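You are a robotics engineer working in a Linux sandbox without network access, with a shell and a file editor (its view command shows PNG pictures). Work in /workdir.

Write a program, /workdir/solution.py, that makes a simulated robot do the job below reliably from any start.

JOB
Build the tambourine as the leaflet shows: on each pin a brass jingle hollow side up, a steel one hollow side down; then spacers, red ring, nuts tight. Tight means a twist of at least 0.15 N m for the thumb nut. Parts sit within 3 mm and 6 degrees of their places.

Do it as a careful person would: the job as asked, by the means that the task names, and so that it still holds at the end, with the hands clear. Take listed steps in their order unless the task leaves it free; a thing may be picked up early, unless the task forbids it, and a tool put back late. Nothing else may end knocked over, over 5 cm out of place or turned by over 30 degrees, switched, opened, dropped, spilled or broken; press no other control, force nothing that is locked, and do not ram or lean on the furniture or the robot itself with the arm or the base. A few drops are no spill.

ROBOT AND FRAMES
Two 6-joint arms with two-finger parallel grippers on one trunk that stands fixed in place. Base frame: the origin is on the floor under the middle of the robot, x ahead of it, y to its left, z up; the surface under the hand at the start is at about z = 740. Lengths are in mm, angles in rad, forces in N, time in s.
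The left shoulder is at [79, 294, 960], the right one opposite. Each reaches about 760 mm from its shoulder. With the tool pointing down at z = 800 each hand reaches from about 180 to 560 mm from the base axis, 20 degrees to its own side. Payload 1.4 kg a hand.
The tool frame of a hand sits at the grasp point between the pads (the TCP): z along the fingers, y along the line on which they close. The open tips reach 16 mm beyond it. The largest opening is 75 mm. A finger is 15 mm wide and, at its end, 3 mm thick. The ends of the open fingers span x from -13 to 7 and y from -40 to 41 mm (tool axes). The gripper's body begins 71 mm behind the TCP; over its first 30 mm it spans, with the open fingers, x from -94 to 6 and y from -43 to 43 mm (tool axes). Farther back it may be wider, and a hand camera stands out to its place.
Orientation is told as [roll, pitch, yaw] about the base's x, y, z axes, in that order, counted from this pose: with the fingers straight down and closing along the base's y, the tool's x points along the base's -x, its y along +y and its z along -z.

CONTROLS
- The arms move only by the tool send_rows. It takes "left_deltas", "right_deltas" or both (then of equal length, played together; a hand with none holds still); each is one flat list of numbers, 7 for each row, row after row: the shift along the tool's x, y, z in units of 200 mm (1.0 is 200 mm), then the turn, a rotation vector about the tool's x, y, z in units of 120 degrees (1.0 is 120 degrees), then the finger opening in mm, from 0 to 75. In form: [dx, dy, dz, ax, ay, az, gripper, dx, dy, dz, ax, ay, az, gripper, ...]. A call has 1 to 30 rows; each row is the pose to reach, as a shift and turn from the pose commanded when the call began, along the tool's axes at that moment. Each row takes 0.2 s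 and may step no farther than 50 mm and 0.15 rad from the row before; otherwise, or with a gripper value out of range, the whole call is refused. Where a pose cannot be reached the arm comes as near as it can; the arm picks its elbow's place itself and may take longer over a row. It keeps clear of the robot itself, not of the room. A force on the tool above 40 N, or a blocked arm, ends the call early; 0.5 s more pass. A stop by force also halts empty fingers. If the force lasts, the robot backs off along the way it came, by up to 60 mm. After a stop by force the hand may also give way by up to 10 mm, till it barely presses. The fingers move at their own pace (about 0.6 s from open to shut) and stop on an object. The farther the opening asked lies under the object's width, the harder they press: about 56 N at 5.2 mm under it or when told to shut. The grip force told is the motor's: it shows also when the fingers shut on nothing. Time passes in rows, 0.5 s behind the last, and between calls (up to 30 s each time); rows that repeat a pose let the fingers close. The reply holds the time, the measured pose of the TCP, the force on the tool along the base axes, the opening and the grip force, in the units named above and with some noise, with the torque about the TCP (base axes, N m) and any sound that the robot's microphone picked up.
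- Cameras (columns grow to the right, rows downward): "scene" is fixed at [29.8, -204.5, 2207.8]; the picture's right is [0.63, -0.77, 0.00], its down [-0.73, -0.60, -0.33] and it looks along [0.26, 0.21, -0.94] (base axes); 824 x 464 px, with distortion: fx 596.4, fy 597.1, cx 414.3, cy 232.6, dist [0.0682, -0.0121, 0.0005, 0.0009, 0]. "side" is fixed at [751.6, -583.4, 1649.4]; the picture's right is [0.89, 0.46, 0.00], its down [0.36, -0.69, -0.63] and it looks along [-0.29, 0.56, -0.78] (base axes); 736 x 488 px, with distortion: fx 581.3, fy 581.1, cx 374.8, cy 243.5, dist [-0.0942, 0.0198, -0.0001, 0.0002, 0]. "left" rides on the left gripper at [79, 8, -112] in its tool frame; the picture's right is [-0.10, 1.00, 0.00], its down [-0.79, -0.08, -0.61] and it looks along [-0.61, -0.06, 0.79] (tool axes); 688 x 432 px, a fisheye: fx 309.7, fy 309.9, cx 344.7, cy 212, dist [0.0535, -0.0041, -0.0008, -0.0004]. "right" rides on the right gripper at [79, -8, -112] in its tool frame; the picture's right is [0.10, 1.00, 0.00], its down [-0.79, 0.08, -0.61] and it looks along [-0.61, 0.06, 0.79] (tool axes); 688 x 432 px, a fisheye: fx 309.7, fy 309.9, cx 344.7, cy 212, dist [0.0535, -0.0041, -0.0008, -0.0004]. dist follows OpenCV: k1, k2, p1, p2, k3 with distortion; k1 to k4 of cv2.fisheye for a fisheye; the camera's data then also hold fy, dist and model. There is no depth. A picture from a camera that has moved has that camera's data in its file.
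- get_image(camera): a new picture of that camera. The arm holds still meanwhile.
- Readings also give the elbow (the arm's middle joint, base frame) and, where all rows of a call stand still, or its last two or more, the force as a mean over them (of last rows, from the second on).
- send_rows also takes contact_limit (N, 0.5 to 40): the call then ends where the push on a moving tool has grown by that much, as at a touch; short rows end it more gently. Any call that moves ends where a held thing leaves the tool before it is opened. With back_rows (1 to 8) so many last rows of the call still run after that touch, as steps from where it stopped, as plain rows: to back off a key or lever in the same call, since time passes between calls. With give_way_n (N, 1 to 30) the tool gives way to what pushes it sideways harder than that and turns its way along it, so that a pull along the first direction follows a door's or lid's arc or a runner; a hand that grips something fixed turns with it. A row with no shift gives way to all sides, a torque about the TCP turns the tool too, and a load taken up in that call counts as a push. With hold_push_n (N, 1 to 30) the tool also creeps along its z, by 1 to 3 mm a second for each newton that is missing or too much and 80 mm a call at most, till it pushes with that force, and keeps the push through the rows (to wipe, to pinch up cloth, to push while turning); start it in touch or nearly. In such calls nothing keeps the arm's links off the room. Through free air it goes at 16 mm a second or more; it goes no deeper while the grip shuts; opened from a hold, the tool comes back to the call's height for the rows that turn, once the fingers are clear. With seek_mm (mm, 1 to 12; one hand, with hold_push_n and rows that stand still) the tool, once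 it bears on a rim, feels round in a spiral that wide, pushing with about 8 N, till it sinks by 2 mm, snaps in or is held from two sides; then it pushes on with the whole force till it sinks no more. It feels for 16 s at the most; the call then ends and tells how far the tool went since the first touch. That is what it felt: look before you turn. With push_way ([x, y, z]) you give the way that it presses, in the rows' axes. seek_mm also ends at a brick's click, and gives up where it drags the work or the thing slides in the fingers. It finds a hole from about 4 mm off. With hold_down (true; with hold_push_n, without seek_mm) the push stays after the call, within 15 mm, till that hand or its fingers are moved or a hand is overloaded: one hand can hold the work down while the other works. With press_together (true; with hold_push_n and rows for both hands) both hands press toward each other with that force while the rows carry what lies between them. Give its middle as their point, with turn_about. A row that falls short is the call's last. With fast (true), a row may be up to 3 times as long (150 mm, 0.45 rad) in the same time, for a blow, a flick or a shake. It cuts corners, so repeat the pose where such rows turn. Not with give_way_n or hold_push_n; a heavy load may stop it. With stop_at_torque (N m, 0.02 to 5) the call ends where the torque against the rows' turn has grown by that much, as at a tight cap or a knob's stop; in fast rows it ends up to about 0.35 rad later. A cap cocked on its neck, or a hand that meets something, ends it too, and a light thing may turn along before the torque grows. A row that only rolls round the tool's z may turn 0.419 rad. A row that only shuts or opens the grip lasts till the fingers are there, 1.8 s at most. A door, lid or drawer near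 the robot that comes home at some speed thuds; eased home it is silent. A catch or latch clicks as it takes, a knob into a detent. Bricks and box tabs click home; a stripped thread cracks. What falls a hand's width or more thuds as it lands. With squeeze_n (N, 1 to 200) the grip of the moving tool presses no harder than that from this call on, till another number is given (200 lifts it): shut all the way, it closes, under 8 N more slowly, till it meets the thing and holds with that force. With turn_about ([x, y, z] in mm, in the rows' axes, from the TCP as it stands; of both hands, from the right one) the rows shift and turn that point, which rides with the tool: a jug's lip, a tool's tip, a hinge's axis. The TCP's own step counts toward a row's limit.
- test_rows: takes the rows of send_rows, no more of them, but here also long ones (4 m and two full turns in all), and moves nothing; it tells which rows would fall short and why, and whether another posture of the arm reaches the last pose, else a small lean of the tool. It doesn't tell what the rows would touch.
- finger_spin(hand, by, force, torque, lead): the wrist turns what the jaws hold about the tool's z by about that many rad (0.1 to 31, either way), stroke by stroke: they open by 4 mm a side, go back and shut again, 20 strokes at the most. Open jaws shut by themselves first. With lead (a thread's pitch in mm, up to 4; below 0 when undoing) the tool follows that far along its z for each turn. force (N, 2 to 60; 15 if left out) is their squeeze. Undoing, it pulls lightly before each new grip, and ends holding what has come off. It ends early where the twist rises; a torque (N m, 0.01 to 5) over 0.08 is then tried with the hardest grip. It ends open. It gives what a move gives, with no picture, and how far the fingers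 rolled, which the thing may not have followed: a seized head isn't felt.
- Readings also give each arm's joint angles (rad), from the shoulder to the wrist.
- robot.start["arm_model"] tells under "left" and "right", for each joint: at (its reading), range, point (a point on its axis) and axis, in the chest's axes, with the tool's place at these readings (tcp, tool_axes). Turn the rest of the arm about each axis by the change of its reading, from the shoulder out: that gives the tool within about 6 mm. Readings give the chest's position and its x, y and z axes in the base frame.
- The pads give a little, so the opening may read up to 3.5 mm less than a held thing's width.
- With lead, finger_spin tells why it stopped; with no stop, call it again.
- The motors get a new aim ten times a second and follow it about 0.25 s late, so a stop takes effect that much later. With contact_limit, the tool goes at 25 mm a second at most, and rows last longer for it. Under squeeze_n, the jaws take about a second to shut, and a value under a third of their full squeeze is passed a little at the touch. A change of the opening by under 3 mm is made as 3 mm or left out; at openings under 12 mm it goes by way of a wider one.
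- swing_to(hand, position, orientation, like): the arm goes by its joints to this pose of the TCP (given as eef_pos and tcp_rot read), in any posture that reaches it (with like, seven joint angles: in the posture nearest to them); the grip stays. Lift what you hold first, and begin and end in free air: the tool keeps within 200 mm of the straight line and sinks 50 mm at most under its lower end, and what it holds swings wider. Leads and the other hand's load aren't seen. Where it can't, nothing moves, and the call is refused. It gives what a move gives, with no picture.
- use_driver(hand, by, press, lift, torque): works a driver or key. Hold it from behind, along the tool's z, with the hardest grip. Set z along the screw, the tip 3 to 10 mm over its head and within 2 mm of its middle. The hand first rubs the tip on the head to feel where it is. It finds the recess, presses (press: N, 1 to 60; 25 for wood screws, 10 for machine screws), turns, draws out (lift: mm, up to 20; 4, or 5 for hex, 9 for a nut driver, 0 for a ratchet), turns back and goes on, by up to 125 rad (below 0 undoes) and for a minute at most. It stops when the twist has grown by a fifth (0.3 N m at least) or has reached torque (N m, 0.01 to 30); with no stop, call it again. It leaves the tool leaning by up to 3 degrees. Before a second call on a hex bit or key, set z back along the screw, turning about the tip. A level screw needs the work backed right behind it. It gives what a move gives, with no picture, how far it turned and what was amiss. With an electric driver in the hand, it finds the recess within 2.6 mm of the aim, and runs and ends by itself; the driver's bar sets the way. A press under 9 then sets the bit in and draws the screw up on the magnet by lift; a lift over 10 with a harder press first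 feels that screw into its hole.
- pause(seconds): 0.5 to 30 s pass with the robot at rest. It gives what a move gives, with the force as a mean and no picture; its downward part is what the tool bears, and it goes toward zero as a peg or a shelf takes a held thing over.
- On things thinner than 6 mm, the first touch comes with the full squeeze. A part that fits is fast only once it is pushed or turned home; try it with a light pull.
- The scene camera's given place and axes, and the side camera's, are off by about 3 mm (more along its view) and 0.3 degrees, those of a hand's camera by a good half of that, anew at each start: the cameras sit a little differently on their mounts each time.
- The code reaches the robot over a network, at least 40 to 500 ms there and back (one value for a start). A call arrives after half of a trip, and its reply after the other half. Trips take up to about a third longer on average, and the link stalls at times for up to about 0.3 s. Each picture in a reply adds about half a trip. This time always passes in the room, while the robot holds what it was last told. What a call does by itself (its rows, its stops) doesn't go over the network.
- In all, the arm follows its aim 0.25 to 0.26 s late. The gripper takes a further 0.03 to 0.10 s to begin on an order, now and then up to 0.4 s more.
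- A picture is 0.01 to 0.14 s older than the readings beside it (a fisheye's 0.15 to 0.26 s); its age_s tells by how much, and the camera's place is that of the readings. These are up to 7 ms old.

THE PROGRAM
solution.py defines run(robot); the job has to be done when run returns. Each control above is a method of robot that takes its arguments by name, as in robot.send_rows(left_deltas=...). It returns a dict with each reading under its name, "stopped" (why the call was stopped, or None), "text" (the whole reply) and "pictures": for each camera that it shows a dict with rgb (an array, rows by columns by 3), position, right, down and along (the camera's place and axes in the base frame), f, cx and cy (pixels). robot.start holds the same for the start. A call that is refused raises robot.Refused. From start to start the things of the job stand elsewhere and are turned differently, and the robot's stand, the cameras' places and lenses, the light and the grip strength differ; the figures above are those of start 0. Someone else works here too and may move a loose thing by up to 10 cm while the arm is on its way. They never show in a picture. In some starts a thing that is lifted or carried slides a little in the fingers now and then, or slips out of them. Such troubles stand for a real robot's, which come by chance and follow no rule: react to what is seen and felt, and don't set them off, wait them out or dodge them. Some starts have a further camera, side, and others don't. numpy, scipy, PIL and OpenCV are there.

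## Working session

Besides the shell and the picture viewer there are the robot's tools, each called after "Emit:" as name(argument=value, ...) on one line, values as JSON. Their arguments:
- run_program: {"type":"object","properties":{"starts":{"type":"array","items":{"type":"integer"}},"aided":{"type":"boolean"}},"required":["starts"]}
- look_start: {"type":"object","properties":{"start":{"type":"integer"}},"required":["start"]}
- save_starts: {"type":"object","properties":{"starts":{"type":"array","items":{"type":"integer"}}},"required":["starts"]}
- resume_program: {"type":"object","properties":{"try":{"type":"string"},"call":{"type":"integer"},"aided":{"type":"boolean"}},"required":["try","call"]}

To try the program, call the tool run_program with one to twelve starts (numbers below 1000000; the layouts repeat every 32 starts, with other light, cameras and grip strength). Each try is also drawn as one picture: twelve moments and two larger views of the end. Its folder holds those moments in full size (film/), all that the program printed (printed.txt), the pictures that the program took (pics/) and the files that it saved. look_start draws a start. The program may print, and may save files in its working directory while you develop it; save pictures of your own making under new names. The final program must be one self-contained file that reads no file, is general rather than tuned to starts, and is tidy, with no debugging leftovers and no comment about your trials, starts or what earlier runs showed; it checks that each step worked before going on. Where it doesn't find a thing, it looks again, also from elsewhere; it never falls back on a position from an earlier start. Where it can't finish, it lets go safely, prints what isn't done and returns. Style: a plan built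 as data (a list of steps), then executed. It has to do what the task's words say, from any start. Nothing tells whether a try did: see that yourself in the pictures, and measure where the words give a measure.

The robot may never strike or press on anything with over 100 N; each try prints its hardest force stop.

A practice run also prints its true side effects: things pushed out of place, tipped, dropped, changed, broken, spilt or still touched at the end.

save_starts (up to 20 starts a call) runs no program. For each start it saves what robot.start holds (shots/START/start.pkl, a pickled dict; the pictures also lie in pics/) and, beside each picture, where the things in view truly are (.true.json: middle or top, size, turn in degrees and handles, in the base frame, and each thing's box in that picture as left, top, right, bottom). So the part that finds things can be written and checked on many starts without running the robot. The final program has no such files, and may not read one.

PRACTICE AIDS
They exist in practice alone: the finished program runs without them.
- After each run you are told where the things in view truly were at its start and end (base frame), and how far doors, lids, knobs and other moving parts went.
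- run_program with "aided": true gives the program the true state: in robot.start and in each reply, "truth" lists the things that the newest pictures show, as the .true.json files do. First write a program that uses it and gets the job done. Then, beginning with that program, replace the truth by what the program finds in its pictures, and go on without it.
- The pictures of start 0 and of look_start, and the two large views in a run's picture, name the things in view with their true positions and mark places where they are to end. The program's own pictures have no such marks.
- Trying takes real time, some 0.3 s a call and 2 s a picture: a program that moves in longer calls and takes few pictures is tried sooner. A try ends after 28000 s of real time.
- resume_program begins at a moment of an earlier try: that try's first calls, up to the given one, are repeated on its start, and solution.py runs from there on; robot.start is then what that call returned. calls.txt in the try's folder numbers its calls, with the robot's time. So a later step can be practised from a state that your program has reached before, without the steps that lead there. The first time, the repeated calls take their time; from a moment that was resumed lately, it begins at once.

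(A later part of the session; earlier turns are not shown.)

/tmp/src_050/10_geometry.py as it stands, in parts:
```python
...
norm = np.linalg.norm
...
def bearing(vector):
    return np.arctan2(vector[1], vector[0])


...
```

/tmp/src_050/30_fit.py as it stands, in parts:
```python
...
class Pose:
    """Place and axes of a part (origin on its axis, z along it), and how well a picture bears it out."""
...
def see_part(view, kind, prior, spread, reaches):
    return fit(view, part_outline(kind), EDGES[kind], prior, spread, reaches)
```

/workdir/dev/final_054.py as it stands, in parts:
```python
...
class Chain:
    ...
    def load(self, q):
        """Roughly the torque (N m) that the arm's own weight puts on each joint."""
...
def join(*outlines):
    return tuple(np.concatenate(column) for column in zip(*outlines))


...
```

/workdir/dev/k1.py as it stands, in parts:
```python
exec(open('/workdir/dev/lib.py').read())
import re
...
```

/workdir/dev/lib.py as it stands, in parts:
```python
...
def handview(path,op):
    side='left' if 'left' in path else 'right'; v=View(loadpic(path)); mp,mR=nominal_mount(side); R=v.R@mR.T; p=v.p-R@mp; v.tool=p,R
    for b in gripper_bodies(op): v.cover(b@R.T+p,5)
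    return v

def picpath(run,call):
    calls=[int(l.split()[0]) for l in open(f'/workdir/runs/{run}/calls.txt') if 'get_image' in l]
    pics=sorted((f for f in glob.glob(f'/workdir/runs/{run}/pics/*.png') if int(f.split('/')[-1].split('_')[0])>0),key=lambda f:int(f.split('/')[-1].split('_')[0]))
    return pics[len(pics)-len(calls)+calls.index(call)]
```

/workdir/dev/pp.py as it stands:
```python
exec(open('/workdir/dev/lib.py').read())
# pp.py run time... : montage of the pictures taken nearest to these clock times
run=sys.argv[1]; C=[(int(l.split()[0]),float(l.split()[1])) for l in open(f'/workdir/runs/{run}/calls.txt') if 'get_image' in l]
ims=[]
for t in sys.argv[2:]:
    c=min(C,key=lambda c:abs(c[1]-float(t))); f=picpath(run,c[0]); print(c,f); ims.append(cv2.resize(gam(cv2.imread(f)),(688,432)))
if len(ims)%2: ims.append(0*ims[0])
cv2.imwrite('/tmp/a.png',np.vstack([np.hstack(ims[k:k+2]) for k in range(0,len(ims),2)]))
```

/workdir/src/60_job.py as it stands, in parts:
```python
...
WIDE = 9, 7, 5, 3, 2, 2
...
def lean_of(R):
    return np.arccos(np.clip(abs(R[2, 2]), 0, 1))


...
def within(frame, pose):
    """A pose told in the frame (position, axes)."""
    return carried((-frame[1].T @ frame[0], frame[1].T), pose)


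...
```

Emit:
run_program(starts=[149,118,119,120,121,123,124,126,127,128,129,130])

```text
start 149: the program ran to its end; ended at 2014 s after 896 calls; force stops 0; side effects: none; picture: runs/054_start149/film.png
truly, at the start (base frame, mm): pin ring middle [591.0, -17.0, 763.0], turned -92.0 degrees; top ring middle [695.0, 356.0, 745.0], turned -5.0 degrees; brass jingle middle [405.0, -253.0, 761.0], turned -76.0 degrees; steel jingle middle [556.0, -215.0, 761.0], turned -76.0 degrees; brass jingle middle [423.0, -329.0, 761.0], turned -76.0 degrees; steel jingle middle [575.0, -291.0, 761.0], turned -76.0 degrees; brass jingle middle [442.0, -404.0, 761.0], turned -76.0 degrees; steel jingle middle [594.0, -367.0, 761.0], turned -76.0 degrees; brass jingle middle [480.0, -234.0, 761.0], turned -76.0 degrees; steel jingle middle [632.0, -197.0, 761.0], turned -76.0 degrees; brass jingle middle [499.0, -310.0, 761.0], turned -76.0 degrees; steel jingle middle [651.0, -272.0, 761.0], turned -76.0 degrees; brass jingle middle [518.0, -386.0, 761.0], turned -76.0 degrees; steel jingle middle [669.0, -348.0, 761.0], turned -76.0 degrees; spacer middle [604.0, 112.0, 748.0], turned 116.0 degrees; spacer middle [415.0, 111.0, 748.0], turned 69.0 degrees
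truly, at the end (base frame, mm): pin ring middle [334.0, 42.0, 763.0], turned -95.0 degrees; top ring middle [334.0, 42.0, 773.0], turned 25.0 degrees; brass jingle middle [406.0, 92.0, 755.0], turned 68.0 degrees; steel jingle middle [405.0, 92.0, 760.0], turned 168.0 degrees; brass jingle middle [356.0, 126.0, 755.0], turned -124.0 degrees; steel jingle middle [356.0, 126.0, 760.0], turned -104.0 degrees; brass jingle middle [254.0, 77.0, 755.0], turned 40.0 degrees; steel jingle middle [253.0, 78.0, 760.0], turned 83.0 degrees; brass jingle middle [248.0, 18.0, 755.0], turned -4.0 degrees; steel jingle middle [248.0, 18.0, 760.0], turned 6.0 degrees; brass jingle middle [342.0, -47.0, 755.0], turned 69.0 degrees; steel jingle middle [342.0, -46.0, 760.0], turned 54.0 degrees; steel jingle middle [396.0, -20.0, 760.0], turned 49.0 degrees; spacer middle [284.0, -31.0, 760.0], turned 150.0 degrees; spacer middle [422.0, 35.0, 760.0], turned -39.0 degrees; spacer middle [296.0, 121.0, 760.0], turned 174.0 degrees
the tambourine is built

start 118: the program ran to its end; ended at 1819 s after 797 calls; force stops 0; side effects: none; picture: runs/054_start118/film.png
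truly, at the start (base frame, mm): pin ring middle [656.0, -38.0, 763.0], turned 89.0 degrees; top ring middle [556.0, 186.0, 745.0], turned -95.0 degrees; brass jingle middle [414.0, -239.0, 761.0], turned -91.0 degrees; steel jingle middle [570.0, -241.0, 761.0], turned -91.0 degrees; brass jingle middle [413.0, -317.0, 761.0], turned -91.0 degrees; steel jingle middle [569.0, -319.0, 761.0], turned -91.0 degrees; brass jingle middle [412.0, -395.0, 761.0], turned -91.0 degrees; steel jingle middle [568.0, -397.0, 761.0], turned -91.0 degrees; brass jingle middle [492.0, -240.0, 761.0], turned -91.0 degrees; steel jingle middle [648.0, -242.0, 761.0], turned -91.0 degrees; brass jingle middle [491.0, -318.0, 761.0], turned -91.0 degrees; steel jingle middle [647.0, -320.0, 761.0], turned -91.0 degrees; brass jingle middle [490.0, -396.0, 761.0], turned -91.0 degrees; steel jingle middle [646.0, -398.0, 761.0], turned -91.0 degrees; spacer middle [504.0, 48.0, 748.0], turned 29.0 degrees; spacer middle [528.0, 356.0, 748.0], turned -62.0 degrees
truly, at the end (base frame, mm): pin ring middle [338.0, 53.0, 763.0], turned 47.0 degrees; top ring middle [337.0, 53.0, 773.0], turned -73.0 degrees; steel jingle middle [326.0, 139.0, 760.0], turned -109.0 degrees; brass jingle middle [385.0, 126.0, 755.0], turned 10.0 degrees; steel jingle middle [385.0, 126.0, 760.0], turned -77.0 degrees; brass jingle middle [249.0, 56.0, 755.0], turned 32.0 degrees; steel jingle middle [250.0, 56.0, 760.0], turned 32.0 degrees; brass jingle middle [377.0, -26.0, 755.0], turned -136.0 degrees; steel jingle middle [377.0, -26.0, 760.0], turned 12.0 degrees; brass jingle middle [267.0, -1.0, 755.0], turned -114.0 degrees; steel jingle middle [267.0, -1.0, 760.0], turned 25.0 degrees; brass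 jingle middle [418.0, 19.0, 755.0], turned 35.0 degrees; steel jingle middle [418.0, 18.0, 760.0], turned 32.0 degrees; spacer middle [317.0, -33.0, 760.0], turned 100.0 degrees; spacer middle [273.0, 113.0, 760.0], turned 128.0 degrees; spacer middle [421.0, 78.0, 760.0], turned -146.0 degrees
screw a nut tight on stud 0: the nut does not show between the fingers
the tambourine is built

start 119: the program ran to its end; ended at 1889 s after 936 calls; force stops 0; side effects: none; picture: runs/054_start119/film.png
truly, at the start (base frame, mm): pin ring middle [442.0, -28.0, 763.0], turned 103.0 degrees; top ring middle [617.0, 248.0, 745.0], turned -91.0 degrees; brass jingle middle [394.0, -208.0, 761.0], turned -90.0 degrees; steel jingle middle [550.0, -208.0, 761.0], turned -90.0 degrees; brass jingle middle [394.0, -286.0, 761.0], turned -90.0 degrees; steel jingle middle [550.0, -286.0, 761.0], turned -90.0 degrees; brass jingle middle [394.0, -364.0, 761.0], turned -90.0 degrees; steel jingle middle [550.0, -364.0, 761.0], turned -90.0 degrees; brass jingle middle [472.0, -208.0, 761.0], turned -90.0 degrees; steel jingle middle [628.0, -208.0, 761.0], turned -90.0 degrees; brass jingle middle [472.0, -286.0, 761.0], turned -90.0 degrees; steel jingle middle [628.0, -286.0, 761.0], turned -90.0 degrees; brass jingle middle [472.0, -364.0, 761.0], turned -90.0 degrees; steel jingle middle [628.0, -364.0, 761.0], turned -90.0 degrees; spacer middle [421.0, 191.0, 748.0], turned 90.0 degrees; spacer middle [466.0, 151.0, 748.0], turned -151.0 degrees
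truly, at the end (base frame, mm): pin ring middle [349.0, 44.0, 763.0], turned 44.0 degrees; top ring middle [349.0, 44.0, 773.0], turned 44.0 degrees; brass jingle middle [262.0, 53.0, 755.0], turned -148.0 degrees; steel jingle middle [262.0, 53.0, 760.0], turned -46.0 degrees; brass jingle middle [402.0, 115.0, 755.0], turned 63.0 degrees; steel jingle middle [401.0, 115.0, 760.0], turned -108.0 degrees; brass jingle middle [344.0, 131.0, 755.0], turned -121.0 degrees; steel jingle middle [343.0, 131.0, 760.0], turned 138.0 degrees; brass jingle middle [428.0, 5.0, 755.0], turned 9.0 degrees; steel jingle middle [428.0, 5.0, 760.0], turned 9.0 degrees; brass jingle middle [276.0, -5.0, 755.0], turned -117.0 degrees; steel jingle middle [276.0, -6.0, 760.0], turned 9.0 degrees; brass jingle middle [384.0, -37.0, 755.0], turned -138.0 degrees; steel jingle middle [385.0, -37.0, 760.0], turned 23.0 degrees; spacer middle [289.0, 108.0, 760.0], turned 5.0 degrees; spacer middle [434.0, 66.0, 760.0], turned 157.0 degrees
put a brass jingle on pin 1: the brass jingle is not on post 1
the tambourine is built

start 120: the program ran to its end; ended at 1744 s after 783 calls; force stops 0; side effects: none; picture: runs/054_start120/film.png
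truly, at the start (base frame, mm): pin ring middle [517.0, 71.0, 763.0], turned 173.0 degrees; top ring middle [580.0, 295.0, 745.0], turned -90.0 degrees; brass jingle middle [367.0, -133.0, 761.0], turned -101.0 degrees; steel jingle middle [521.0, -163.0, 761.0], turned -101.0 degrees; brass jingle middle [352.0, -210.0, 761.0], turned -101.0 degrees; steel jingle middle [506.0, -240.0, 761.0], turned -101.0 degrees; brass jingle middle [338.0, -286.0, 761.0], turned -101.0 degrees; steel jingle middle [491.0, -316.0, 761.0], turned -101.0 degrees; brass jingle middle [444.0, -148.0, 761.0], turned -101.0 degrees; steel jingle middle [597.0, -178.0, 761.0], turned -101.0 degrees; brass jingle middle [429.0, -225.0, 761.0], turned -101.0 degrees; steel jingle middle [582.0, -255.0, 761.0], turned -101.0 degrees; brass jingle middle [414.0, -301.0, 761.0], turned -101.0 degrees; steel jingle middle [567.0, -331.0, 761.0], turned -101.0 degrees; spacer middle [362.0, 243.0, 748.0], turned 98.0 degrees; spacer middle [440.0, 252.0, 748.0], turned 4.0 degrees
truly, at the end (base frame, mm): pin ring middle [334.0, 42.0, 763.0], turned 164.0 degrees; top ring middle [334.0, 42.0, 773.0], turned -76.0 degrees; brass jingle middle [247.0, 52.0, 755.0], turned -29.0 degrees; steel jingle middle [247.0, 52.0, 760.0], turned -101.0 degrees; brass jingle middle [328.0, 129.0, 755.0], turned -155.0 degrees; steel jingle middle [328.0, 129.0, 760.0], turned -155.0 degrees; brass jingle middle [386.0, 112.0, 755.0], turned -121.0 degrees; steel jingle middle [386.0, 113.0, 760.0], turned -91.0 degrees; brass jingle middle [413.0, 3.0, 755.0], turned -25.0 degrees; steel jingle middle [413.0, 3.0, 760.0], turned -12.0 degrees; brass jingle middle [369.0, -39.0, 755.0], turned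 -154.0 degrees; steel jingle middle [369.0, -39.0, 760.0], turned 1.0 degrees; brass jingle middle [260.0, -7.0, 755.0], turned -133.0 degrees; steel jingle middle [261.0, -7.0, 760.0], turned 15.0 degrees; spacer middle [419.0, 63.0, 760.0], turned 1.0 degrees; spacer middle [309.0, -43.0, 760.0], turned 48.0 degrees
the tambourine is built

start 121: the program ran to its end; ended at 1759 s after 825 calls; force stops 0; side effects: none; picture: runs/054_start121/film.png
truly, at the start (base frame, mm): pin ring middle [551.0, 92.0, 763.0], turned -85.0 degrees; top ring middle [725.0, 426.0, 745.0], turned 83.0 degrees; brass jingle middle [375.0, -162.0, 761.0], turned -67.0 degrees; steel jingle middle [518.0, -101.0, 761.0], turned -67.0 degrees; brass jingle middle [405.0, -234.0, 761.0], turned -67.0 degrees; steel jingle middle [549.0, -173.0, 761.0], turned -67.0 degrees; brass jingle middle [436.0, -306.0, 761.0], turned -67.0 degrees; steel jingle middle [580.0, -245.0, 761.0], turned -67.0 degrees; brass jingle middle [447.0, -132.0, 761.0], turned -67.0 degrees; steel jingle middle [590.0, -71.0, 761.0], turned -67.0 degrees; brass jingle middle [477.0, -204.0, 761.0], turned -67.0 degrees; steel jingle middle [621.0, -142.0, 761.0], turned -67.0 degrees; brass jingle middle [508.0, -275.0, 761.0], turned -67.0 degrees; steel jingle middle [651.0, -214.0, 761.0], turned -67.0 degrees; spacer middle [580.0, 227.0, 748.0], turned 109.0 degrees; spacer middle [408.0, 193.0, 748.0], turned -155.0 degrees
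truly, at the end (base frame, mm): pin ring middle [336.0, 39.0, 763.0], turned -77.0 degrees; top ring middle [336.0, 40.0, 773.0], turned 163.0 degrees; brass jingle middle [389.0, 110.0, 755.0], turned 1.0 degrees; steel jingle middle [389.0, 110.0, 760.0], turned -104.0 degrees; steel jingle middle [332.0, 127.0, 760.0], turned -17.0 degrees; brass jingle middle [248.0, 50.0, 755.0], turned 34.0 degrees; steel jingle middle [249.0, 50.0, 760.0], turned 36.0 degrees; brass jingle middle [262.0, -8.0, 755.0], turned -121.0 degrees; steel jingle middle [262.0, -9.0, 760.0], turned 8.0 degrees; brass jingle middle [370.0, -42.0, 755.0], turned -121.0 degrees; steel jingle middle [370.0, -42.0, 760.0], turned 32.0 degrees; brass jingle middle [414.0, 0.0, 755.0], turned 31.0 degrees; steel jingle middle [414.0, 0.0, 760.0], turned 33.0 degrees; spacer middle [310.0, -44.0, 760.0], turned 151.0 degrees; spacer middle [422.0, 60.0, 760.0], turned 110.0 degrees; spacer middle [277.0, 104.0, 760.0], turned -13.0 degrees
the tambourine is built

start 123: the program ran to its end; ended at 2040 s after 992 calls; force stops 0; side effects: none; picture: runs/054_start123/film.png
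truly, at the start (base frame, mm): pin ring middle [496.0, 115.0, 763.0], turned -78.0 degrees; top ring middle [578.0, 356.0, 745.0], turned -91.0 degrees; brass jingle middle [423.0, -80.0, 761.0], turned -87.0 degrees; steel jingle middle [579.0, -70.0, 761.0], turned -87.0 degrees; brass jingle middle [427.0, -158.0, 761.0], turned -87.0 degrees; steel jingle middle [583.0, -148.0, 761.0], turned -87.0 degrees; brass jingle middle [432.0, -235.0, 761.0], turned -87.0 degrees; steel jingle middle [588.0, -226.0, 761.0], turned -87.0 degrees; brass jingle middle [501.0, -75.0, 761.0], turned -87.0 degrees; steel jingle middle [656.0, -66.0, 761.0], turned -87.0 degrees; brass jingle middle [505.0, -153.0, 761.0], turned -87.0 degrees; steel jingle middle [661.0, -144.0, 761.0], turned -87.0 degrees; brass jingle middle [510.0, -231.0, 761.0], turned -87.0 degrees; steel jingle middle [666.0, -221.0, 761.0], turned -87.0 degrees; spacer middle [647.0, 131.0, 748.0], turned 5.0 degrees; spacer middle [340.0, 54.0, 748.0], turned -177.0 degrees
truly, at the end (base frame, mm): pin ring middle [338.0, 48.0, 763.0], turned -80.0 degrees; top ring middle [578.0, 356.0, 745.0], turned -91.0 degrees; brass jingle middle [250.0, 63.0, 755.0], turned -20.0 degrees; steel jingle middle [250.0, 63.0, 760.0], turned 28.0 degrees; brass jingle middle [337.0, 136.0, 755.0], turned -114.0 degrees; steel jingle middle [336.0, 136.0, 760.0], turned -115.0 degrees; brass jingle middle [393.0, 116.0, 755.0], turned -17.0 degrees; steel jingle middle [393.0, 116.0, 760.0], turned -90.0 degrees; brass jingle middle [414.0, 4.0, 755.0], turned -11.0 degrees; steel jingle middle [656.0, -66.0, 761.0], turned -87.0 degrees; brass jingle middle [346.0, -199.0, 743.0], turned 55.0 degrees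; steel jingle middle [346.0, -199.0, 748.0], turned 128.0 degrees; brass jingle middle [261.0, 4.0, 755.0], turned 159.0 degrees; steel jingle middle [261.0, 3.0, 760.0], turned -143.0 degrees; spacer middle [647.0, 131.0, 748.0], turned 5.0 degrees; spacer middle [356.0, 220.0, 748.0], turned -151.0 degrees
put a steel jingle on pin 8: the steel jingle does not show between the fingers
put a steel jingle on pin 8: the steel jingle does not go onto post 8
put a steel jingle on pin 8: the steel jingle does not go onto post 8
put a steel jingle on pin 8: the tambourine is not where it was
put a steel jingle on pin 8: the steel jingle does not go onto post 8
put a steel jingle on pin 8: the steel jingle does not go onto post 8
put a steel jingle on pin 8: the steel jingle does not go onto post 8
put a steel jingle on pin 8: the steel jingle does not go onto post 8
not done: put a steel jingle on pin 8; put a spacer on stud 0; put a spacer on stud 3; put a spacer on stud 6; put the red ring on; seat the red ring on the spacers; screw a nut tight on stud 0; screw a nut tight on stud 3; screw a nut tight on stud 6; try the nut on stud 0 again; try the nut on stud 3 again; try the nut on stud 6 again; draw the hands back

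start 124: the program ran to its end; ended at 1985 s after 872 calls; force stops 0; side effects: none; picture: runs/054_start124/film.png
truly, at the start (base frame, mm): pin ring middle [450.0, 118.0, 763.0], turned -90.0 degrees; top ring middle [605.0, 392.0, 745.0], turned 2.0 degrees; brass jingle middle [423.0, -121.0, 761.0], turned -70.0 degrees; steel jingle middle [569.0, -68.0, 761.0], turned -70.0 degrees; brass jingle middle [449.0, -194.0, 761.0], turned -70.0 degrees; steel jingle middle [596.0, -142.0, 761.0], turned -70.0 degrees; brass jingle middle [475.0, -268.0, 761.0], turned -70.0 degrees; steel jingle middle [622.0, -215.0, 761.0], turned -70.0 degrees; brass jingle middle [496.0, -95.0, 761.0], turned -70.0 degrees; steel jingle middle [643.0, -42.0, 761.0], turned -70.0 degrees; brass jingle middle [522.0, -168.0, 761.0], turned -70.0 degrees; steel jingle middle [669.0, -116.0, 761.0], turned -70.0 degrees; brass jingle middle [548.0, -242.0, 761.0], turned -70.0 degrees; steel jingle middle [695.0, -189.0, 761.0], turned -70.0 degrees; spacer middle [659.0, 220.0, 748.0], turned -109.0 degrees; spacer middle [607.0, 131.0, 748.0], turned -130.0 degrees
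truly, at the end (base frame, mm): pin ring middle [346.0, 35.0, 763.0], turned -84.0 degrees; top ring middle [346.0, 35.0, 773.0], turned -84.0 degrees; brass jingle middle [352.0, 122.0, 755.0], turned -147.0 degrees; steel jingle middle [352.0, 122.0, 760.0], turned -131.0 degrees; brass jingle middle [407.0, 98.0, 755.0], turned -91.0 degrees; steel jingle middle [407.0, 98.0, 760.0], turned 26.0 degrees; brass jingle middle [260.0, 56.0, 755.0], turned 26.0 degrees; steel jingle middle [261.0, 56.0, 760.0], turned 58.0 degrees; brass jingle middle [369.0, -50.0, 755.0], turned 130.0 degrees; steel jingle middle [370.0, -50.0, 760.0], turned -151.0 degrees; brass jingle middle [266.0, -4.0, 755.0], turned 152.0 degrees; steel jingle middle [267.0, -4.0, 760.0], turned -128.0 degrees; brass jingle middle [418.0, -14.0, 755.0], turned 125.0 degrees; steel jingle middle [418.0, -14.0, 760.0], turned 29.0 degrees; spacer middle [310.0, -45.0, 760.0], turned -81.0 degrees; spacer middle [295.0, 107.0, 760.0], turned 138.0 degrees
the tambourine is built

start 126: the program ran to its end; ended at 1797 s after 875 calls; force stops 0; side effects: none; picture: runs/054_start126/film.png
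truly, at the start (base frame, mm): pin ring middle [574.0, 43.0, 763.0], turned -93.0 degrees; top ring middle [579.0, 430.0, 745.0], turned -92.0 degrees; brass jingle middle [404.0, -197.0, 761.0], turned -83.0 degrees; steel jingle middle [559.0, -177.0, 761.0], turned -83.0 degrees; brass jingle middle [414.0, -274.0, 761.0], turned -83.0 degrees; steel jingle middle [569.0, -254.0, 761.0], turned -83.0 degrees; brass jingle middle [424.0, -351.0, 761.0], turned -83.0 degrees; steel jingle middle [578.0, -332.0, 761.0], turned -83.0 degrees; brass jingle middle [481.0, -187.0, 761.0], turned -83.0 degrees; steel jingle middle [636.0, -167.0, 761.0], turned -83.0 degrees; brass jingle middle [491.0, -264.0, 761.0], turned -83.0 degrees; steel jingle middle [646.0, -244.0, 761.0], turned -83.0 degrees; brass jingle middle [501.0, -341.0, 761.0], turned -83.0 degrees; steel jingle middle [656.0, -322.0, 761.0], turned -83.0 degrees; spacer middle [609.0, 201.0, 748.0], turned -134.0 degrees; spacer middle [513.0, 564.0, 748.0], turned -12.0 degrees
truly, at the end (base frame, mm): pin ring middle [330.0, 38.0, 763.0], turned -75.0 degrees; top ring middle [330.0, 38.0, 773.0], turned 45.0 degrees; brass jingle middle [322.0, 125.0, 755.0], turned -140.0 degrees; steel jingle middle [322.0, 125.0, 760.0], turned -138.0 degrees; brass jingle middle [380.0, 110.0, 755.0], turned 28.0 degrees; steel jingle middle [380.0, 109.0, 760.0], turned -66.0 degrees; brass jingle middle [242.0, 46.0, 755.0], turned 30.0 degrees; steel jingle middle [242.0, 46.0, 760.0], turned 22.0 degrees; brass jingle middle [366.0, -42.0, 755.0], turned -145.0 degrees; steel jingle middle [366.0, -42.0, 760.0], turned 15.0 degrees; brass jingle middle [256.0, -12.0, 755.0], turned -142.0 degrees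; steel jingle middle [257.0, -12.0, 760.0], turned 18.0 degrees; brass jingle middle [408.0, 0.0, 755.0], turned 36.0 degrees; steel jingle middle [409.0, 1.0, 760.0], turned 31.0 degrees; spacer middle [307.0, -47.0, 760.0], turned -88.0 degrees; spacer middle [268.0, 101.0, 760.0], turned -108.0 degrees
the tambourine is built

start 127: the program ran to its end; ended at 1690 s after 818 calls; force stops 0; side effects: none; picture: runs/054_start127/film.png
truly, at the start (base frame, mm): pin ring middle [579.0, 53.0, 763.0], turned -79.0 degrees; top ring middle [543.0, 301.0, 745.0], turned -92.0 degrees; brass jingle middle [381.0, -123.0, 761.0], turned -112.0 degrees; steel jingle middle [526.0, -181.0, 761.0], turned -112.0 degrees; brass jingle middle [352.0, -196.0, 761.0], turned -112.0 degrees; steel jingle middle [497.0, -254.0, 761.0], turned -112.0 degrees; brass jingle middle [323.0, -268.0, 761.0], turned -112.0 degrees; steel jingle middle [468.0, -326.0, 761.0], turned -112.0 degrees; brass jingle middle [453.0, -152.0, 761.0], turned -112.0 degrees; steel jingle middle [598.0, -210.0, 761.0], turned -112.0 degrees; brass jingle middle [424.0, -225.0, 761.0], turned -112.0 degrees; steel jingle middle [569.0, -282.0, 761.0], turned -112.0 degrees; brass jingle middle [395.0, -297.0, 761.0], turned -112.0 degrees; steel jingle middle [540.0, -355.0, 761.0], turned -112.0 degrees; spacer middle [331.0, 431.0, 748.0], turned -176.0 degrees; spacer middle [396.0, 91.0, 748.0], turned -28.0 degrees
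truly, at the end (base frame, mm): pin ring middle [340.0, 44.0, 763.0], turned -79.0 degrees; top ring middle [340.0, 45.0, 773.0], turned -79.0 degrees; brass jingle middle [264.0, -1.0, 755.0], turned 179.0 degrees; steel jingle middle [253.0, 58.0, 760.0], turned -77.0 degrees; brass jingle middle [340.0, 132.0, 755.0], turned 174.0 degrees; steel jingle middle [339.0, 132.0, 760.0], turned -150.0 degrees; brass jingle middle [396.0, 112.0, 755.0], turned -127.0 degrees; steel jingle middle [396.0, 111.0, 760.0], turned -113.0 degrees; brass jingle middle [416.0, 1.0, 755.0], turned -29.0 degrees; steel jingle middle [416.0, 1.0, 760.0], turned -20.0 degrees; brass jingle middle [370.0, -38.0, 755.0], turned -180.0 degrees; steel jingle middle [370.0, -38.0, 760.0], turned -62.0 degrees; brass jingle middle [253.0, 58.0, 755.0], turned -7.0 degrees; steel jingle middle [264.0, -1.0, 760.0], turned -97.0 degrees; spacer middle [426.0, 60.0, 760.0], turned 34.0 degrees; spacer middle [311.0, -38.0, 760.0], turned 32.0 degrees
the tambourine is built

start 128: the program ran to its end; ended at 1921 s after 899 calls; force stops 0; side effects: none; picture: runs/054_start128/film.png
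truly, at the start (base frame, mm): pin ring middle [399.0, 109.0, 763.0], turned -120.0 degrees; top ring middle [689.0, 389.0, 745.0], turned -73.0 degrees; brass jingle middle [337.0, -104.0, 761.0], turned -88.0 degrees; steel jingle middle [493.0, -99.0, 761.0], turned -88.0 degrees; brass jingle middle [339.0, -182.0, 761.0], turned -88.0 degrees; steel jingle middle [495.0, -177.0, 761.0], turned -88.0 degrees; brass jingle middle [341.0, -259.0, 761.0], turned -88.0 degrees; steel jingle middle [497.0, -255.0, 761.0], turned -88.0 degrees; brass jingle middle [415.0, -101.0, 761.0], turned -88.0 degrees; steel jingle middle [571.0, -97.0, 761.0], turned -88.0 degrees; brass jingle middle [417.0, -179.0, 761.0], turned -88.0 degrees; steel jingle middle [573.0, -175.0, 761.0], turned -88.0 degrees; brass jingle middle [419.0, -257.0, 761.0], turned -88.0 degrees; steel jingle middle [575.0, -253.0, 761.0], turned -88.0 degrees; spacer middle [245.0, 353.0, 748.0], turned -161.0 degrees; spacer middle [564.0, 167.0, 748.0], turned -102.0 degrees
truly, at the end (base frame, mm): pin ring middle [351.0, 47.0, 763.0], turned -77.0 degrees; top ring middle [351.0, 47.0, 773.0], turned -77.0 degrees; brass jingle middle [404.0, 118.0, 755.0], turned 158.0 degrees; steel jingle middle [264.0, 57.0, 760.0], turned 137.0 degrees; brass jingle middle [264.0, 57.0, 755.0], turned -151.0 degrees; steel jingle middle [346.0, 134.0, 760.0], turned -98.0 degrees; brass jingle middle [346.0, 134.0, 755.0], turned -88.0 degrees; steel jingle middle [404.0, 118.0, 760.0], turned -94.0 degrees; steel jingle middle [429.0, 7.0, 760.0], turned -7.0 degrees; brass jingle middle [385.0, -34.0, 755.0], turned -164.0 degrees; steel jingle middle [385.0, -34.0, 760.0], turned 8.0 degrees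; brass jingle middle [277.0, -1.0, 755.0], turned -126.0 degrees; steel jingle middle [277.0, -1.0, 760.0], turned 12.0 degrees; spacer middle [437.0, 67.0, 760.0], turned 167.0 degrees; spacer middle [325.0, -37.0, 760.0], turned -54.0 degrees; spacer middle [291.0, 112.0, 760.0], turned 26.0 degrees
put a spacer on stud 0: the left hand is held up on its way to [245. 353. 762.]
put a spacer on stud 0: the left hand is held up on its way to [244. 355. 761.]
put a spacer on stud 0: the left hand is held up on its way to [244. 353. 760.]
put a spacer on stud 0: the left hand is held up on its way to [244. 356. 761.]
put a spacer on stud 0: the left hand is held up on its way to [243. 356. 761.]
put a spacer on stud 0: the left hand is held up on its way to [245. 350. 762.]
put a spacer on stud 0: the left hand is held up on its way to [244. 355. 760.]
put a spacer on stud 3: the left hand stopped: stopped in row 5 (left hand): the held thing left the tool; the commanded pose is now the measured one
the tambourine is built

start 129: the program ran to its end; ended at 1833 s after 871 calls; force stops 0; side effects: none; picture: runs/054_start129/film.png
truly, at the start (base frame, mm): pin ring middle [561.0, -21.0, 763.0], turned -10.0 degrees; top ring middle [519.0, 276.0, 745.0], turned 81.0 degrees; brass jingle middle [423.0, -196.0, 761.0], turned -93.0 degrees; steel jingle middle [579.0, -205.0, 761.0], turned -93.0 degrees; brass jingle middle [418.0, -274.0, 761.0], turned -93.0 degrees; steel jingle middle [574.0, -283.0, 761.0], turned -93.0 degrees; brass jingle middle [414.0, -352.0, 761.0], turned -93.0 degrees; steel jingle middle [569.0, -361.0, 761.0], turned -93.0 degrees; brass jingle middle [501.0, -201.0, 761.0], turned -93.0 degrees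; steel jingle middle [656.0, -210.0, 761.0], turned -93.0 degrees; brass jingle middle [496.0, -278.0, 761.0], turned -93.0 degrees; steel jingle middle [652.0, -288.0, 761.0], turned -93.0 degrees; brass jingle middle [491.0, -356.0, 761.0], turned -93.0 degrees; steel jingle middle [647.0, -365.0, 761.0], turned -93.0 degrees; spacer middle [284.0, -81.0, 748.0], turned 76.0 degrees; spacer middle [417.0, 76.0, 748.0], turned 139.0 degrees
truly, at the end (base frame, mm): pin ring middle [338.0, 49.0, 763.0], turned 45.0 degrees; top ring middle [337.0, 50.0, 773.0], turned 45.0 degrees; brass jingle middle [250.0, 57.0, 755.0], turned -2.0 degrees; steel jingle middle [250.0, 57.0, 760.0], turned 9.0 degrees; brass jingle middle [330.0, 137.0, 755.0], turned 14.0 degrees; steel jingle middle [388.0, 121.0, 760.0], turned -90.0 degrees; brass jingle middle [388.0, 121.0, 755.0], turned -75.0 degrees; steel jingle middle [330.0, 136.0, 760.0], turned -83.0 degrees; brass jingle middle [417.0, 12.0, 755.0], turned 1.0 degrees; steel jingle middle [416.0, 12.0, 760.0], turned 7.0 degrees; brass jingle middle [374.0, -30.0, 755.0], turned -133.0 degrees; steel jingle middle [265.0, -1.0, 760.0], turned 15.0 degrees; brass jingle middle [265.0, -1.0, 755.0], turned -124.0 degrees; steel jingle middle [374.0, -30.0, 760.0], turned 21.0 degrees; spacer middle [314.0, -36.0, 760.0], turned 170.0 degrees; spacer middle [275.0, 112.0, 760.0], turned 70.0 degrees
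the tambourine is built

start 130: the program ran to its end; ended at 1875 s after 828 calls; force stops 0; side effects: none; picture: runs/054_start130/film.png
truly, at the start (base frame, mm): pin ring middle [493.0, 112.0, 763.0], turned -9.0 degrees; top ring middle [581.0, 373.0, 745.0], turned -96.0 degrees; brass jingle middle [369.0, -64.0, 761.0], turned -102.0 degrees; steel jingle middle [521.0, -98.0, 761.0], turned -102.0 degrees; brass jingle middle [352.0, -141.0, 761.0], turned -102.0 degrees; steel jingle middle [505.0, -174.0, 761.0], turned -102.0 degrees; brass jingle middle [335.0, -217.0, 761.0], turned -102.0 degrees; steel jingle middle [488.0, -250.0, 761.0], turned -102.0 degrees; brass jingle middle [445.0, -81.0, 761.0], turned -102.0 degrees; steel jingle middle [597.0, -115.0, 761.0], turned -102.0 degrees; brass jingle middle [428.0, -157.0, 761.0], turned -102.0 degrees; steel jingle middle [581.0, -191.0, 761.0], turned -102.0 degrees; brass jingle middle [412.0, -234.0, 761.0], turned -102.0 degrees; steel jingle middle [564.0, -267.0, 761.0], turned -102.0 degrees; spacer middle [640.0, 123.0, 748.0], turned 95.0 degrees; spacer middle [302.0, 196.0, 748.0], turned -15.0 degrees
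truly, at the end (base frame, mm): pin ring middle [338.0, 94.0, 763.0], turned -79.0 degrees; top ring middle [338.0, 94.0, 773.0], turned -79.0 degrees; brass jingle middle [392.0, 163.0, 755.0], turned -176.0 degrees; steel jingle middle [262.0, 48.0, 760.0], turned 82.0 degrees; steel jingle middle [335.0, 182.0, 760.0], turned -24.0 degrees; brass jingle middle [251.0, 107.0, 755.0], turned -25.0 degrees; steel jingle middle [392.0, 163.0, 760.0], turned -92.0 degrees; brass jingle middle [414.0, 52.0, 755.0], turned 172.0 degrees; steel jingle middle [414.0, 52.0, 760.0], turned -14.0 degrees; brass jingle middle [369.0, 12.0, 755.0], turned -164.0 degrees; steel jingle middle [369.0, 12.0, 760.0], turned -10.0 degrees; brass jingle middle [262.0, 48.0, 755.0], turned -155.0 degrees; steel jingle middle [250.0, 107.0, 760.0], turned 95.0 degrees; spacer middle [309.0, 11.0, 760.0], turned 141.0 degrees; spacer middle [424.0, 111.0, 760.0], turned -103.0 degrees; spacer middle [279.0, 160.0, 760.0], turned 125.0 degrees
screw a nut tight on stud 6: the nut is not where it was seen
the tambourine is built
```

View /workdir/runs/054_start123/film.png

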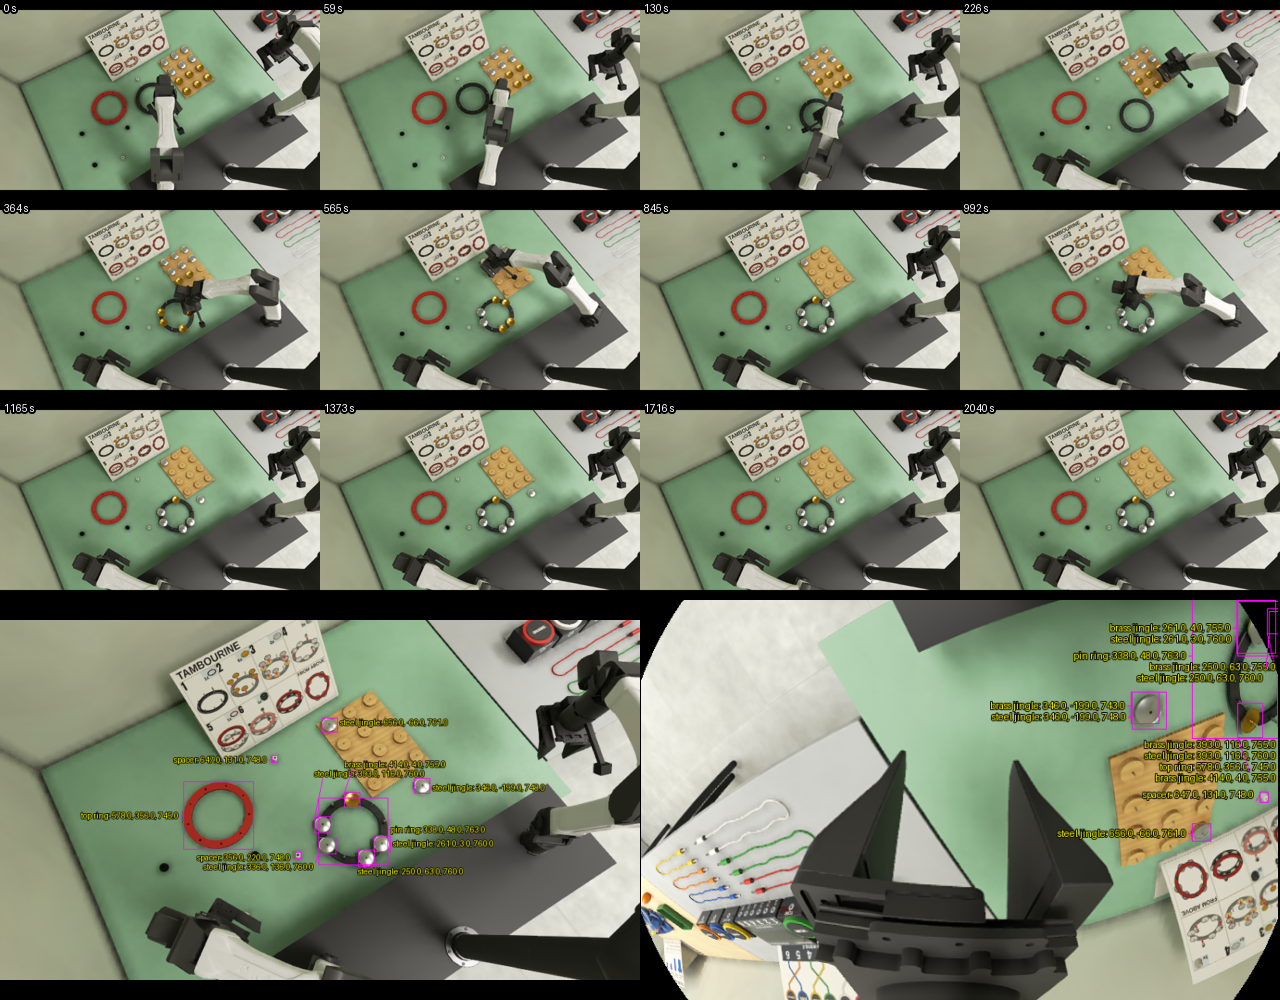

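```bash
cd /workdir; python - <<'E'
import glob,json,numpy as np
exec(open('/workdir/dev/lib.py').read())
run='054_start123'
C=[(int(l.split()[0]),float(l.split()[1])) for l in open(f'/workdir/runs/{run}/calls.txt') if 'get_image' in l]
out=[]
for c,t in C:
    if 780<t<1260:
        f=picpath(run,c); d=json.load(open(f.replace('.png','.json'))); out.append(f"{c}@{t:.0f}{f.split('_')[-1][0]}{np.round(d['position']).astype(int).tolist()}")
print(' '.join(out))
E
```

```text
335@785r[448, -266, 931] 337@794r[427, -326, 879] 340@799r[426, -326, 875] 344@810r[325, 24, 924] 347@815r[324, 24, 896] 352@822r[323, 23, 933] 354@832r[540, -134, 814] 356@836r[532, -136, 783] 359@843s[658, -750, 1478] 360@845s[149, 269, 1852] 361@847s[658, -750, 1478] 362@849s[149, 269, 1852] 364@854r[240, -309, 1045] 366@861r[389, -140, 909] 368@866r[398, -125, 880] 371@871r[397, -125, 878] 375@880r[450, -78, 908] 380@890r[445, -80, 900] 382@892r[445, -80, 901] 384@895r[445, -80, 900] 386@897r[445, -80, 901] 390@904r[442, -81, 902] 392@906r[443, -81, 903] 398@918r[456, -77, 900] 400@920r[457, -77, 901] 404@927r[448, -79, 901] 406@930r[448, -80, 902] 412@941r[473, -70, 897] 414@943r[473, -70, 898] 418@950r[463, -75, 898] 420@952r[463, -75, 900] 423@958r[472, -71, 899] 425@960r[472, -71, 900] 428@965r[466, -74, 900] 430@967r[465, -74, 901] 434@974r[466, -75, 902] 436@976r[467, -75, 902] 442@988r[477, -68, 896] 444@990r[477, -68, 897] 448@1002r[353, 28, 918] 452@1009r[353, 32, 907] 454@1011r[354, 32, 908] 456@1014r[353, 32, 907] 458@1016r[354, 32, 908] 462@1024r[351, 28, 909] 464@1026r[352, 28, 910] 470@1037r[358, 39, 908] 472@1040r[358, 39, 909] 475@1044r[359, 42, 908] 477@1047r[360, 42, 909] 483@1058r[355, 32, 908] 485@1060r[355, 32, 909] 490@1070r[362, 45, 908] 492@1072r[362, 45, 909] 495@1077r[356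, 36, 909] 497@1079r[357, 36, 910] 502@1088r[360, 42, 909] 504@1091r[361, 42, 910] 508@1098r[359, 40, 912] 510@1100r[360, 40, 913] 516@1112r[366, 51, 908] 518@1114r[366, 50, 910] 526@1133s[658, -750, 1478] 527@1135s[149, 269, 1852] 530@1145l[333, 5, 922] 532@1151l[360, 61, 926] 534@1156l[420, 82, 925] 536@1164s[658, -750, 1478] 537@1165s[149, 269, 1852] 540@1176r[345, -214, 922] 542@1182r[291, -182, 929] 544@1188r[276, -120, 931] 546@1197r[290, -180, 877] 549@1202r[289, -180, 874] 553@1213r[501, -47, 911] 556@1218r[498, -53, 893] 558@1221r[498, -52, 900] 562@1227r[496, -55, 894] 564@1230r[496, -54, 901] 567@1235r[497, -54, 895] 569@1237r[498, -53, 904] 573@1244r[494, -57, 893] 575@1247r[495, -56, 900] 578@1252r[492, -60, 894] 580@1254r[493, -59, 902]
```

```bash
cd /workdir && python dev/pp.py 054_start123 832 836 854 861
```

```text
(354, 831.6) /workdir/runs/054_start123/pics/402_right.png
(356, 836.3) /workdir/runs/054_start123/pics/404_right.png
(364, 853.8) /workdir/runs/054_start123/pics/412_right.png
(366, 861.2) /workdir/runs/054_start123/pics/414_right.png
```

View /tmp/a.png

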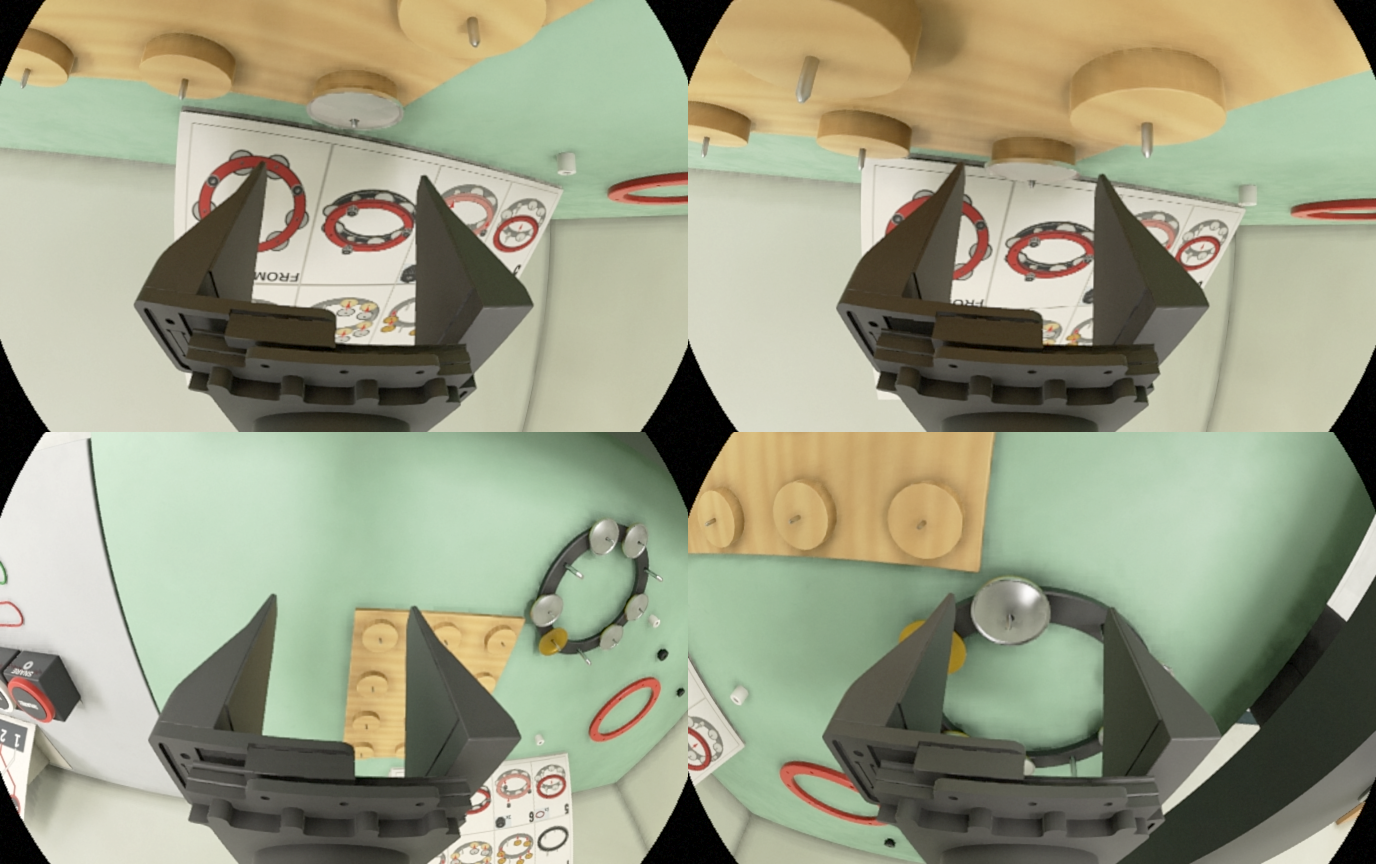

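```bash
cd /workdir && cat > /tmp/pl.py <<'E'
import glob,json,numpy as np
exec(open('/workdir/dev/lib.py').read())
run=sys.argv[1]
C=[(int(l.split()[0]),float(l.split()[1])) for l in open(f'/workdir/runs/{run}/calls.txt') if 'get_image' in l]
for c,t in C:
    if float(sys.argv[2])<t<float(sys.argv[3]):
        f=picpath(run,c)
        if 'left' in f or 'right' in f:
            v=handview(f,75); p,R=v.tool; print(f"{c}@{t:.0f}{f.split('_')[-1][0]}",np.round(p).astype(int).tolist(),'lean %.2f head %.2f'%(lean_of(R),bearing(-R[:,0])),end=' | ')
E
python /tmp/pl.py 054_start128 690 1060
```

```text
344@693l [239, 353, 788] lean 0.06 head -0.91 | 351@711l [243, 346, 788] lean 0.27 head 1.87 | 358@727l [243, 345, 789] lean 0.06 head 1.30 | 365@744l [240, 353, 786] lean 0.34 head -1.50 | 367@748l [245, 356, 759] lean 0.34 head -1.51 | 370@752l [243, 355, 757] lean 0.35 head -1.50 | 374@760l [442, 65, 825] lean 0.34 head -2.08 | 378@766l [439, 71, 793] lean 0.32 head -2.13 | 384@774l [438, 70, 815] lean 0.32 head -2.13 | 387@782l [330, 414, 789] lean 0.06 head 0.41 | 389@786l [335, 417, 759] lean 0.04 head 0.42 | 392@790l [333, 416, 756] lean 0.05 head 0.42 | 401@804l [292, 113, 812] lean 0.05 head 0.11 | 403@809l [290, 117, 812] lean 0.06 head -0.69 | 405@814l [293, 117, 812] lean 0.05 head -1.49 | 410@826l [353, 41, 934] lean 0.05 head -0.74 | 413@836l [376, 430, 813] lean 0.05 head 1.21 | 415@841l [373, 431, 813] lean 0.05 head 0.41 | 417@845l [373, 431, 811] lean 0.05 head -0.39 | 419@853l [366, 428, 750] lean 0.81 head 0.41 | 422@856l [366, 427, 749] lean 0.82 head 0.40 | 432@877l [348, 374, 788] lean 0.06 head 0.26 | 434@881l [353, 377, 759] lean 0.05 head 0.27 | 437@884l [351, 376, 756] lean 0.06 head 0.27 | 442@896l [300, 107, 822] lean 0.06 head -2.20 | 446@902l [292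, 119, 794] lean 0.06 head -2.18 | 452@910l [291, 118, 832] lean 0.05 head -2.18 | 454@917l [554, 168, 789] lean 0.21 head -0.27 | 456@921l [561, 168, 765] lean 0.22 head -0.27 | 459@924l [555, 170, 755] lean 0.20 head -0.26 | 463@934l [322, -41, 825] lean 0.20 head 0.44 | 466@938l [317, -35, 796] lean 0.19 head 0.47 | 472@945l [314, -33, 830] lean 0.19 head 0.47 | 474@952l [595, 369, 880] lean 0.37 head 0.13 | 476@958l [545, 389, 825] lean 0.35 head 1.22 | 479@965l [490, 331, 824] lean 0.05 head -0.97 | 481@972l [626, 375, 830] lean 0.52 head 0.14 | 486@983l [633, 319, 805] lean 0.60 head -0.55 | 497@1010l [484, 369, 881] lean 0.05 head 0.17 | 499@1013l [447, 453, 801] lean 0.05 head 0.40 | 505@1027l [324, 122, 827] lean 0.04 head 0.38 | 509@1033l [313, 127, 798] lean 0.07 head 0.39 | 515@1046l [307, 88, 876] lean 0.37 head -0.73 | 517@1050l [234, 302, 788] lean 0.06 head -1.01 | 519@1054l [240, 302, 756] lean 0.04 head -1.01 | 522@1058l [238, 302, 755] lean 0.07 head -1.02 | 
```

```bash
cd /workdir && grep -A14 -m1 "STEP put a spacer on stud 0" runs/049_start96/log.txt | cut -c1-160; cat > /tmp/f2.py <<'E'
exec(open('/workdir/dev/lib.py').read())
say=lambda *a:None
P='/workdir/runs/054_start123/pics/%d_right.png'
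k='steel jingle'
for n,op in((402,75),(404,65)):
    v=handview(P%n,op); p,R=v.tool
    best=None
    for z in (6,12,18,24,36,48):
      for x in (-12,-4,4,16,30):
        for y in (-4,0,4):
            s=see_part(v,k,Pose(p+R@[x,y,z]),[.05,.05,.05,5,5,5],WIDE)
            if best is None or s.share>best.share: best=s
    h=within(v.tool,best); sight=(best.t-v.p)/norm(best.t-v.p)
    print(n,'tool',p,'lean',lean_of(R),'share',best.share,best.count,'in hand',h.t,'axis',best.R[:,2],'world',best.t,'sight',sight)
E
python /tmp/f2.py; grep -hE "fetch .* jingle .* lean 0\.[6-9]" -A9 runs/04[2-9]*/log.txt | grep -E "fetch|lying|touch|TROUBLE" | awk '/fetch/{printf "\n%s %s lean %s: %s |",$3,$4,$(NF>0?(($6=="[")?10:9):9),$11} /lying/{printf " %s",$3} /touch/{printf " T"} /TROUBLE/{printf " TROUBLE"}' | head -50
```

```text
748 STEP put a spacer on stud 0 0 call 305
759    lying 0.99 78 [-1.8  1.4 -0.1]
759    lying 0.99 78 [-0.4 -0.5 -0.1]
759   fetch left spacer [244. 352.] lean 0.0 0.99 78 [-1.8  1.4 -0.1] None
764   approach left [-0.4  2.1  2.9 -1.   5.7  2.5] [-1.6  0.3 -0.9]
764    lying 0.92 73 [ 0.5 -1.3  0.4]
764   around [-1.3  1.8  0. ]
769   touch -0.3 [-0.6  2.  11.4]
769    lying 1.0 52 [-0.5 -0.5  0.3]
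772   closed 15.2 [ 0.  -2.   7.8]
786   approach left [-0.8 -3.7  2.5 -0.3  1.4 -3.1] [0.3 0.6 1. ]
786     held 1.4 19 [ 0.3 -0.   8. ] [-1.4  4.8]
786     ring 0.82 49 6 [-0.1  2.6 -1. ] [-0.  -0.  -0.1]
786    hover [56.5  6.4 15.2] [ 7.  -6.6 24. ]
789       nudge [ 6.4 15.2] [-0.1  0.3 -0.9 -0.1  6.  14. ]
402 tool [660.99 -73.69 789.83] lean 0.7797478182160179 share 0.7833333333333333 94 in hand [30.92  1.01 26.73] axis [0.08 0.01 1.  ] world [657.07 -72.69 749.14] sight [ 0.8   0.42 -0.44]
404 tool [653.44 -75.11 761.13] lean 0.7951830572744104 share 0.4166666666666667 50 in hand [-9.28 -1.18 42.62] axis [0.1  0.03 0.99] world [687.56 -61.01 737.86] sight [ 0.87  0.42 -0.25]

right steel lean 0.6: 0.88 | 0.93 T 0.93
right steel lean 0.72: 0.89 | 0.93 T 0.88
right steel lean 0.72: 0.99 | 0.57 T 0.42
right steel lean 0.84: 119 | 0.43 0.39 T 0.37
right steel lean 0.66: 115 | 0.61 0.62 T 0.51
right steel lean 0.6: 0.89 | 0.92 T 0.74
right steel lean 0.66: 119 | 0.94 T 0.91
right steel lean 0.6: 0.94 | 0.94 T 0.86
right steel lean 0.6: 0.98 | 0.98 T 0.91
right steel lean 0.66: 0.9 | 0.94 T 0.74
right steel lean 0.6: 0.9 | 0.91 0.92 T 0.71
right steel lean 0.6: 115 | 0.97 T 0.97
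right steel lean 0.6: 0.98 | 0.74 T 0.48
right steel lean 0.66: 114 | 0.63 0.61 T 0.47
right steel lean 0.72: 0.95 | 0.54 T 0.47
right steel lean 0.72: 96 | 0.61 0.51 T 0.52
right steel lean 0.78: 0.88 | 0.7 0.65 0.66
right steel lean 0.6: 0.88 | 0.88 T 0.73
right steel lean 0.6: 0.89 | 0.77 0.92 T 0.72
right steel lean 0.66: 119 | 1.0 T 0.84
right steel lean 0.6: 0.98 | 0.92 T 0.88
```

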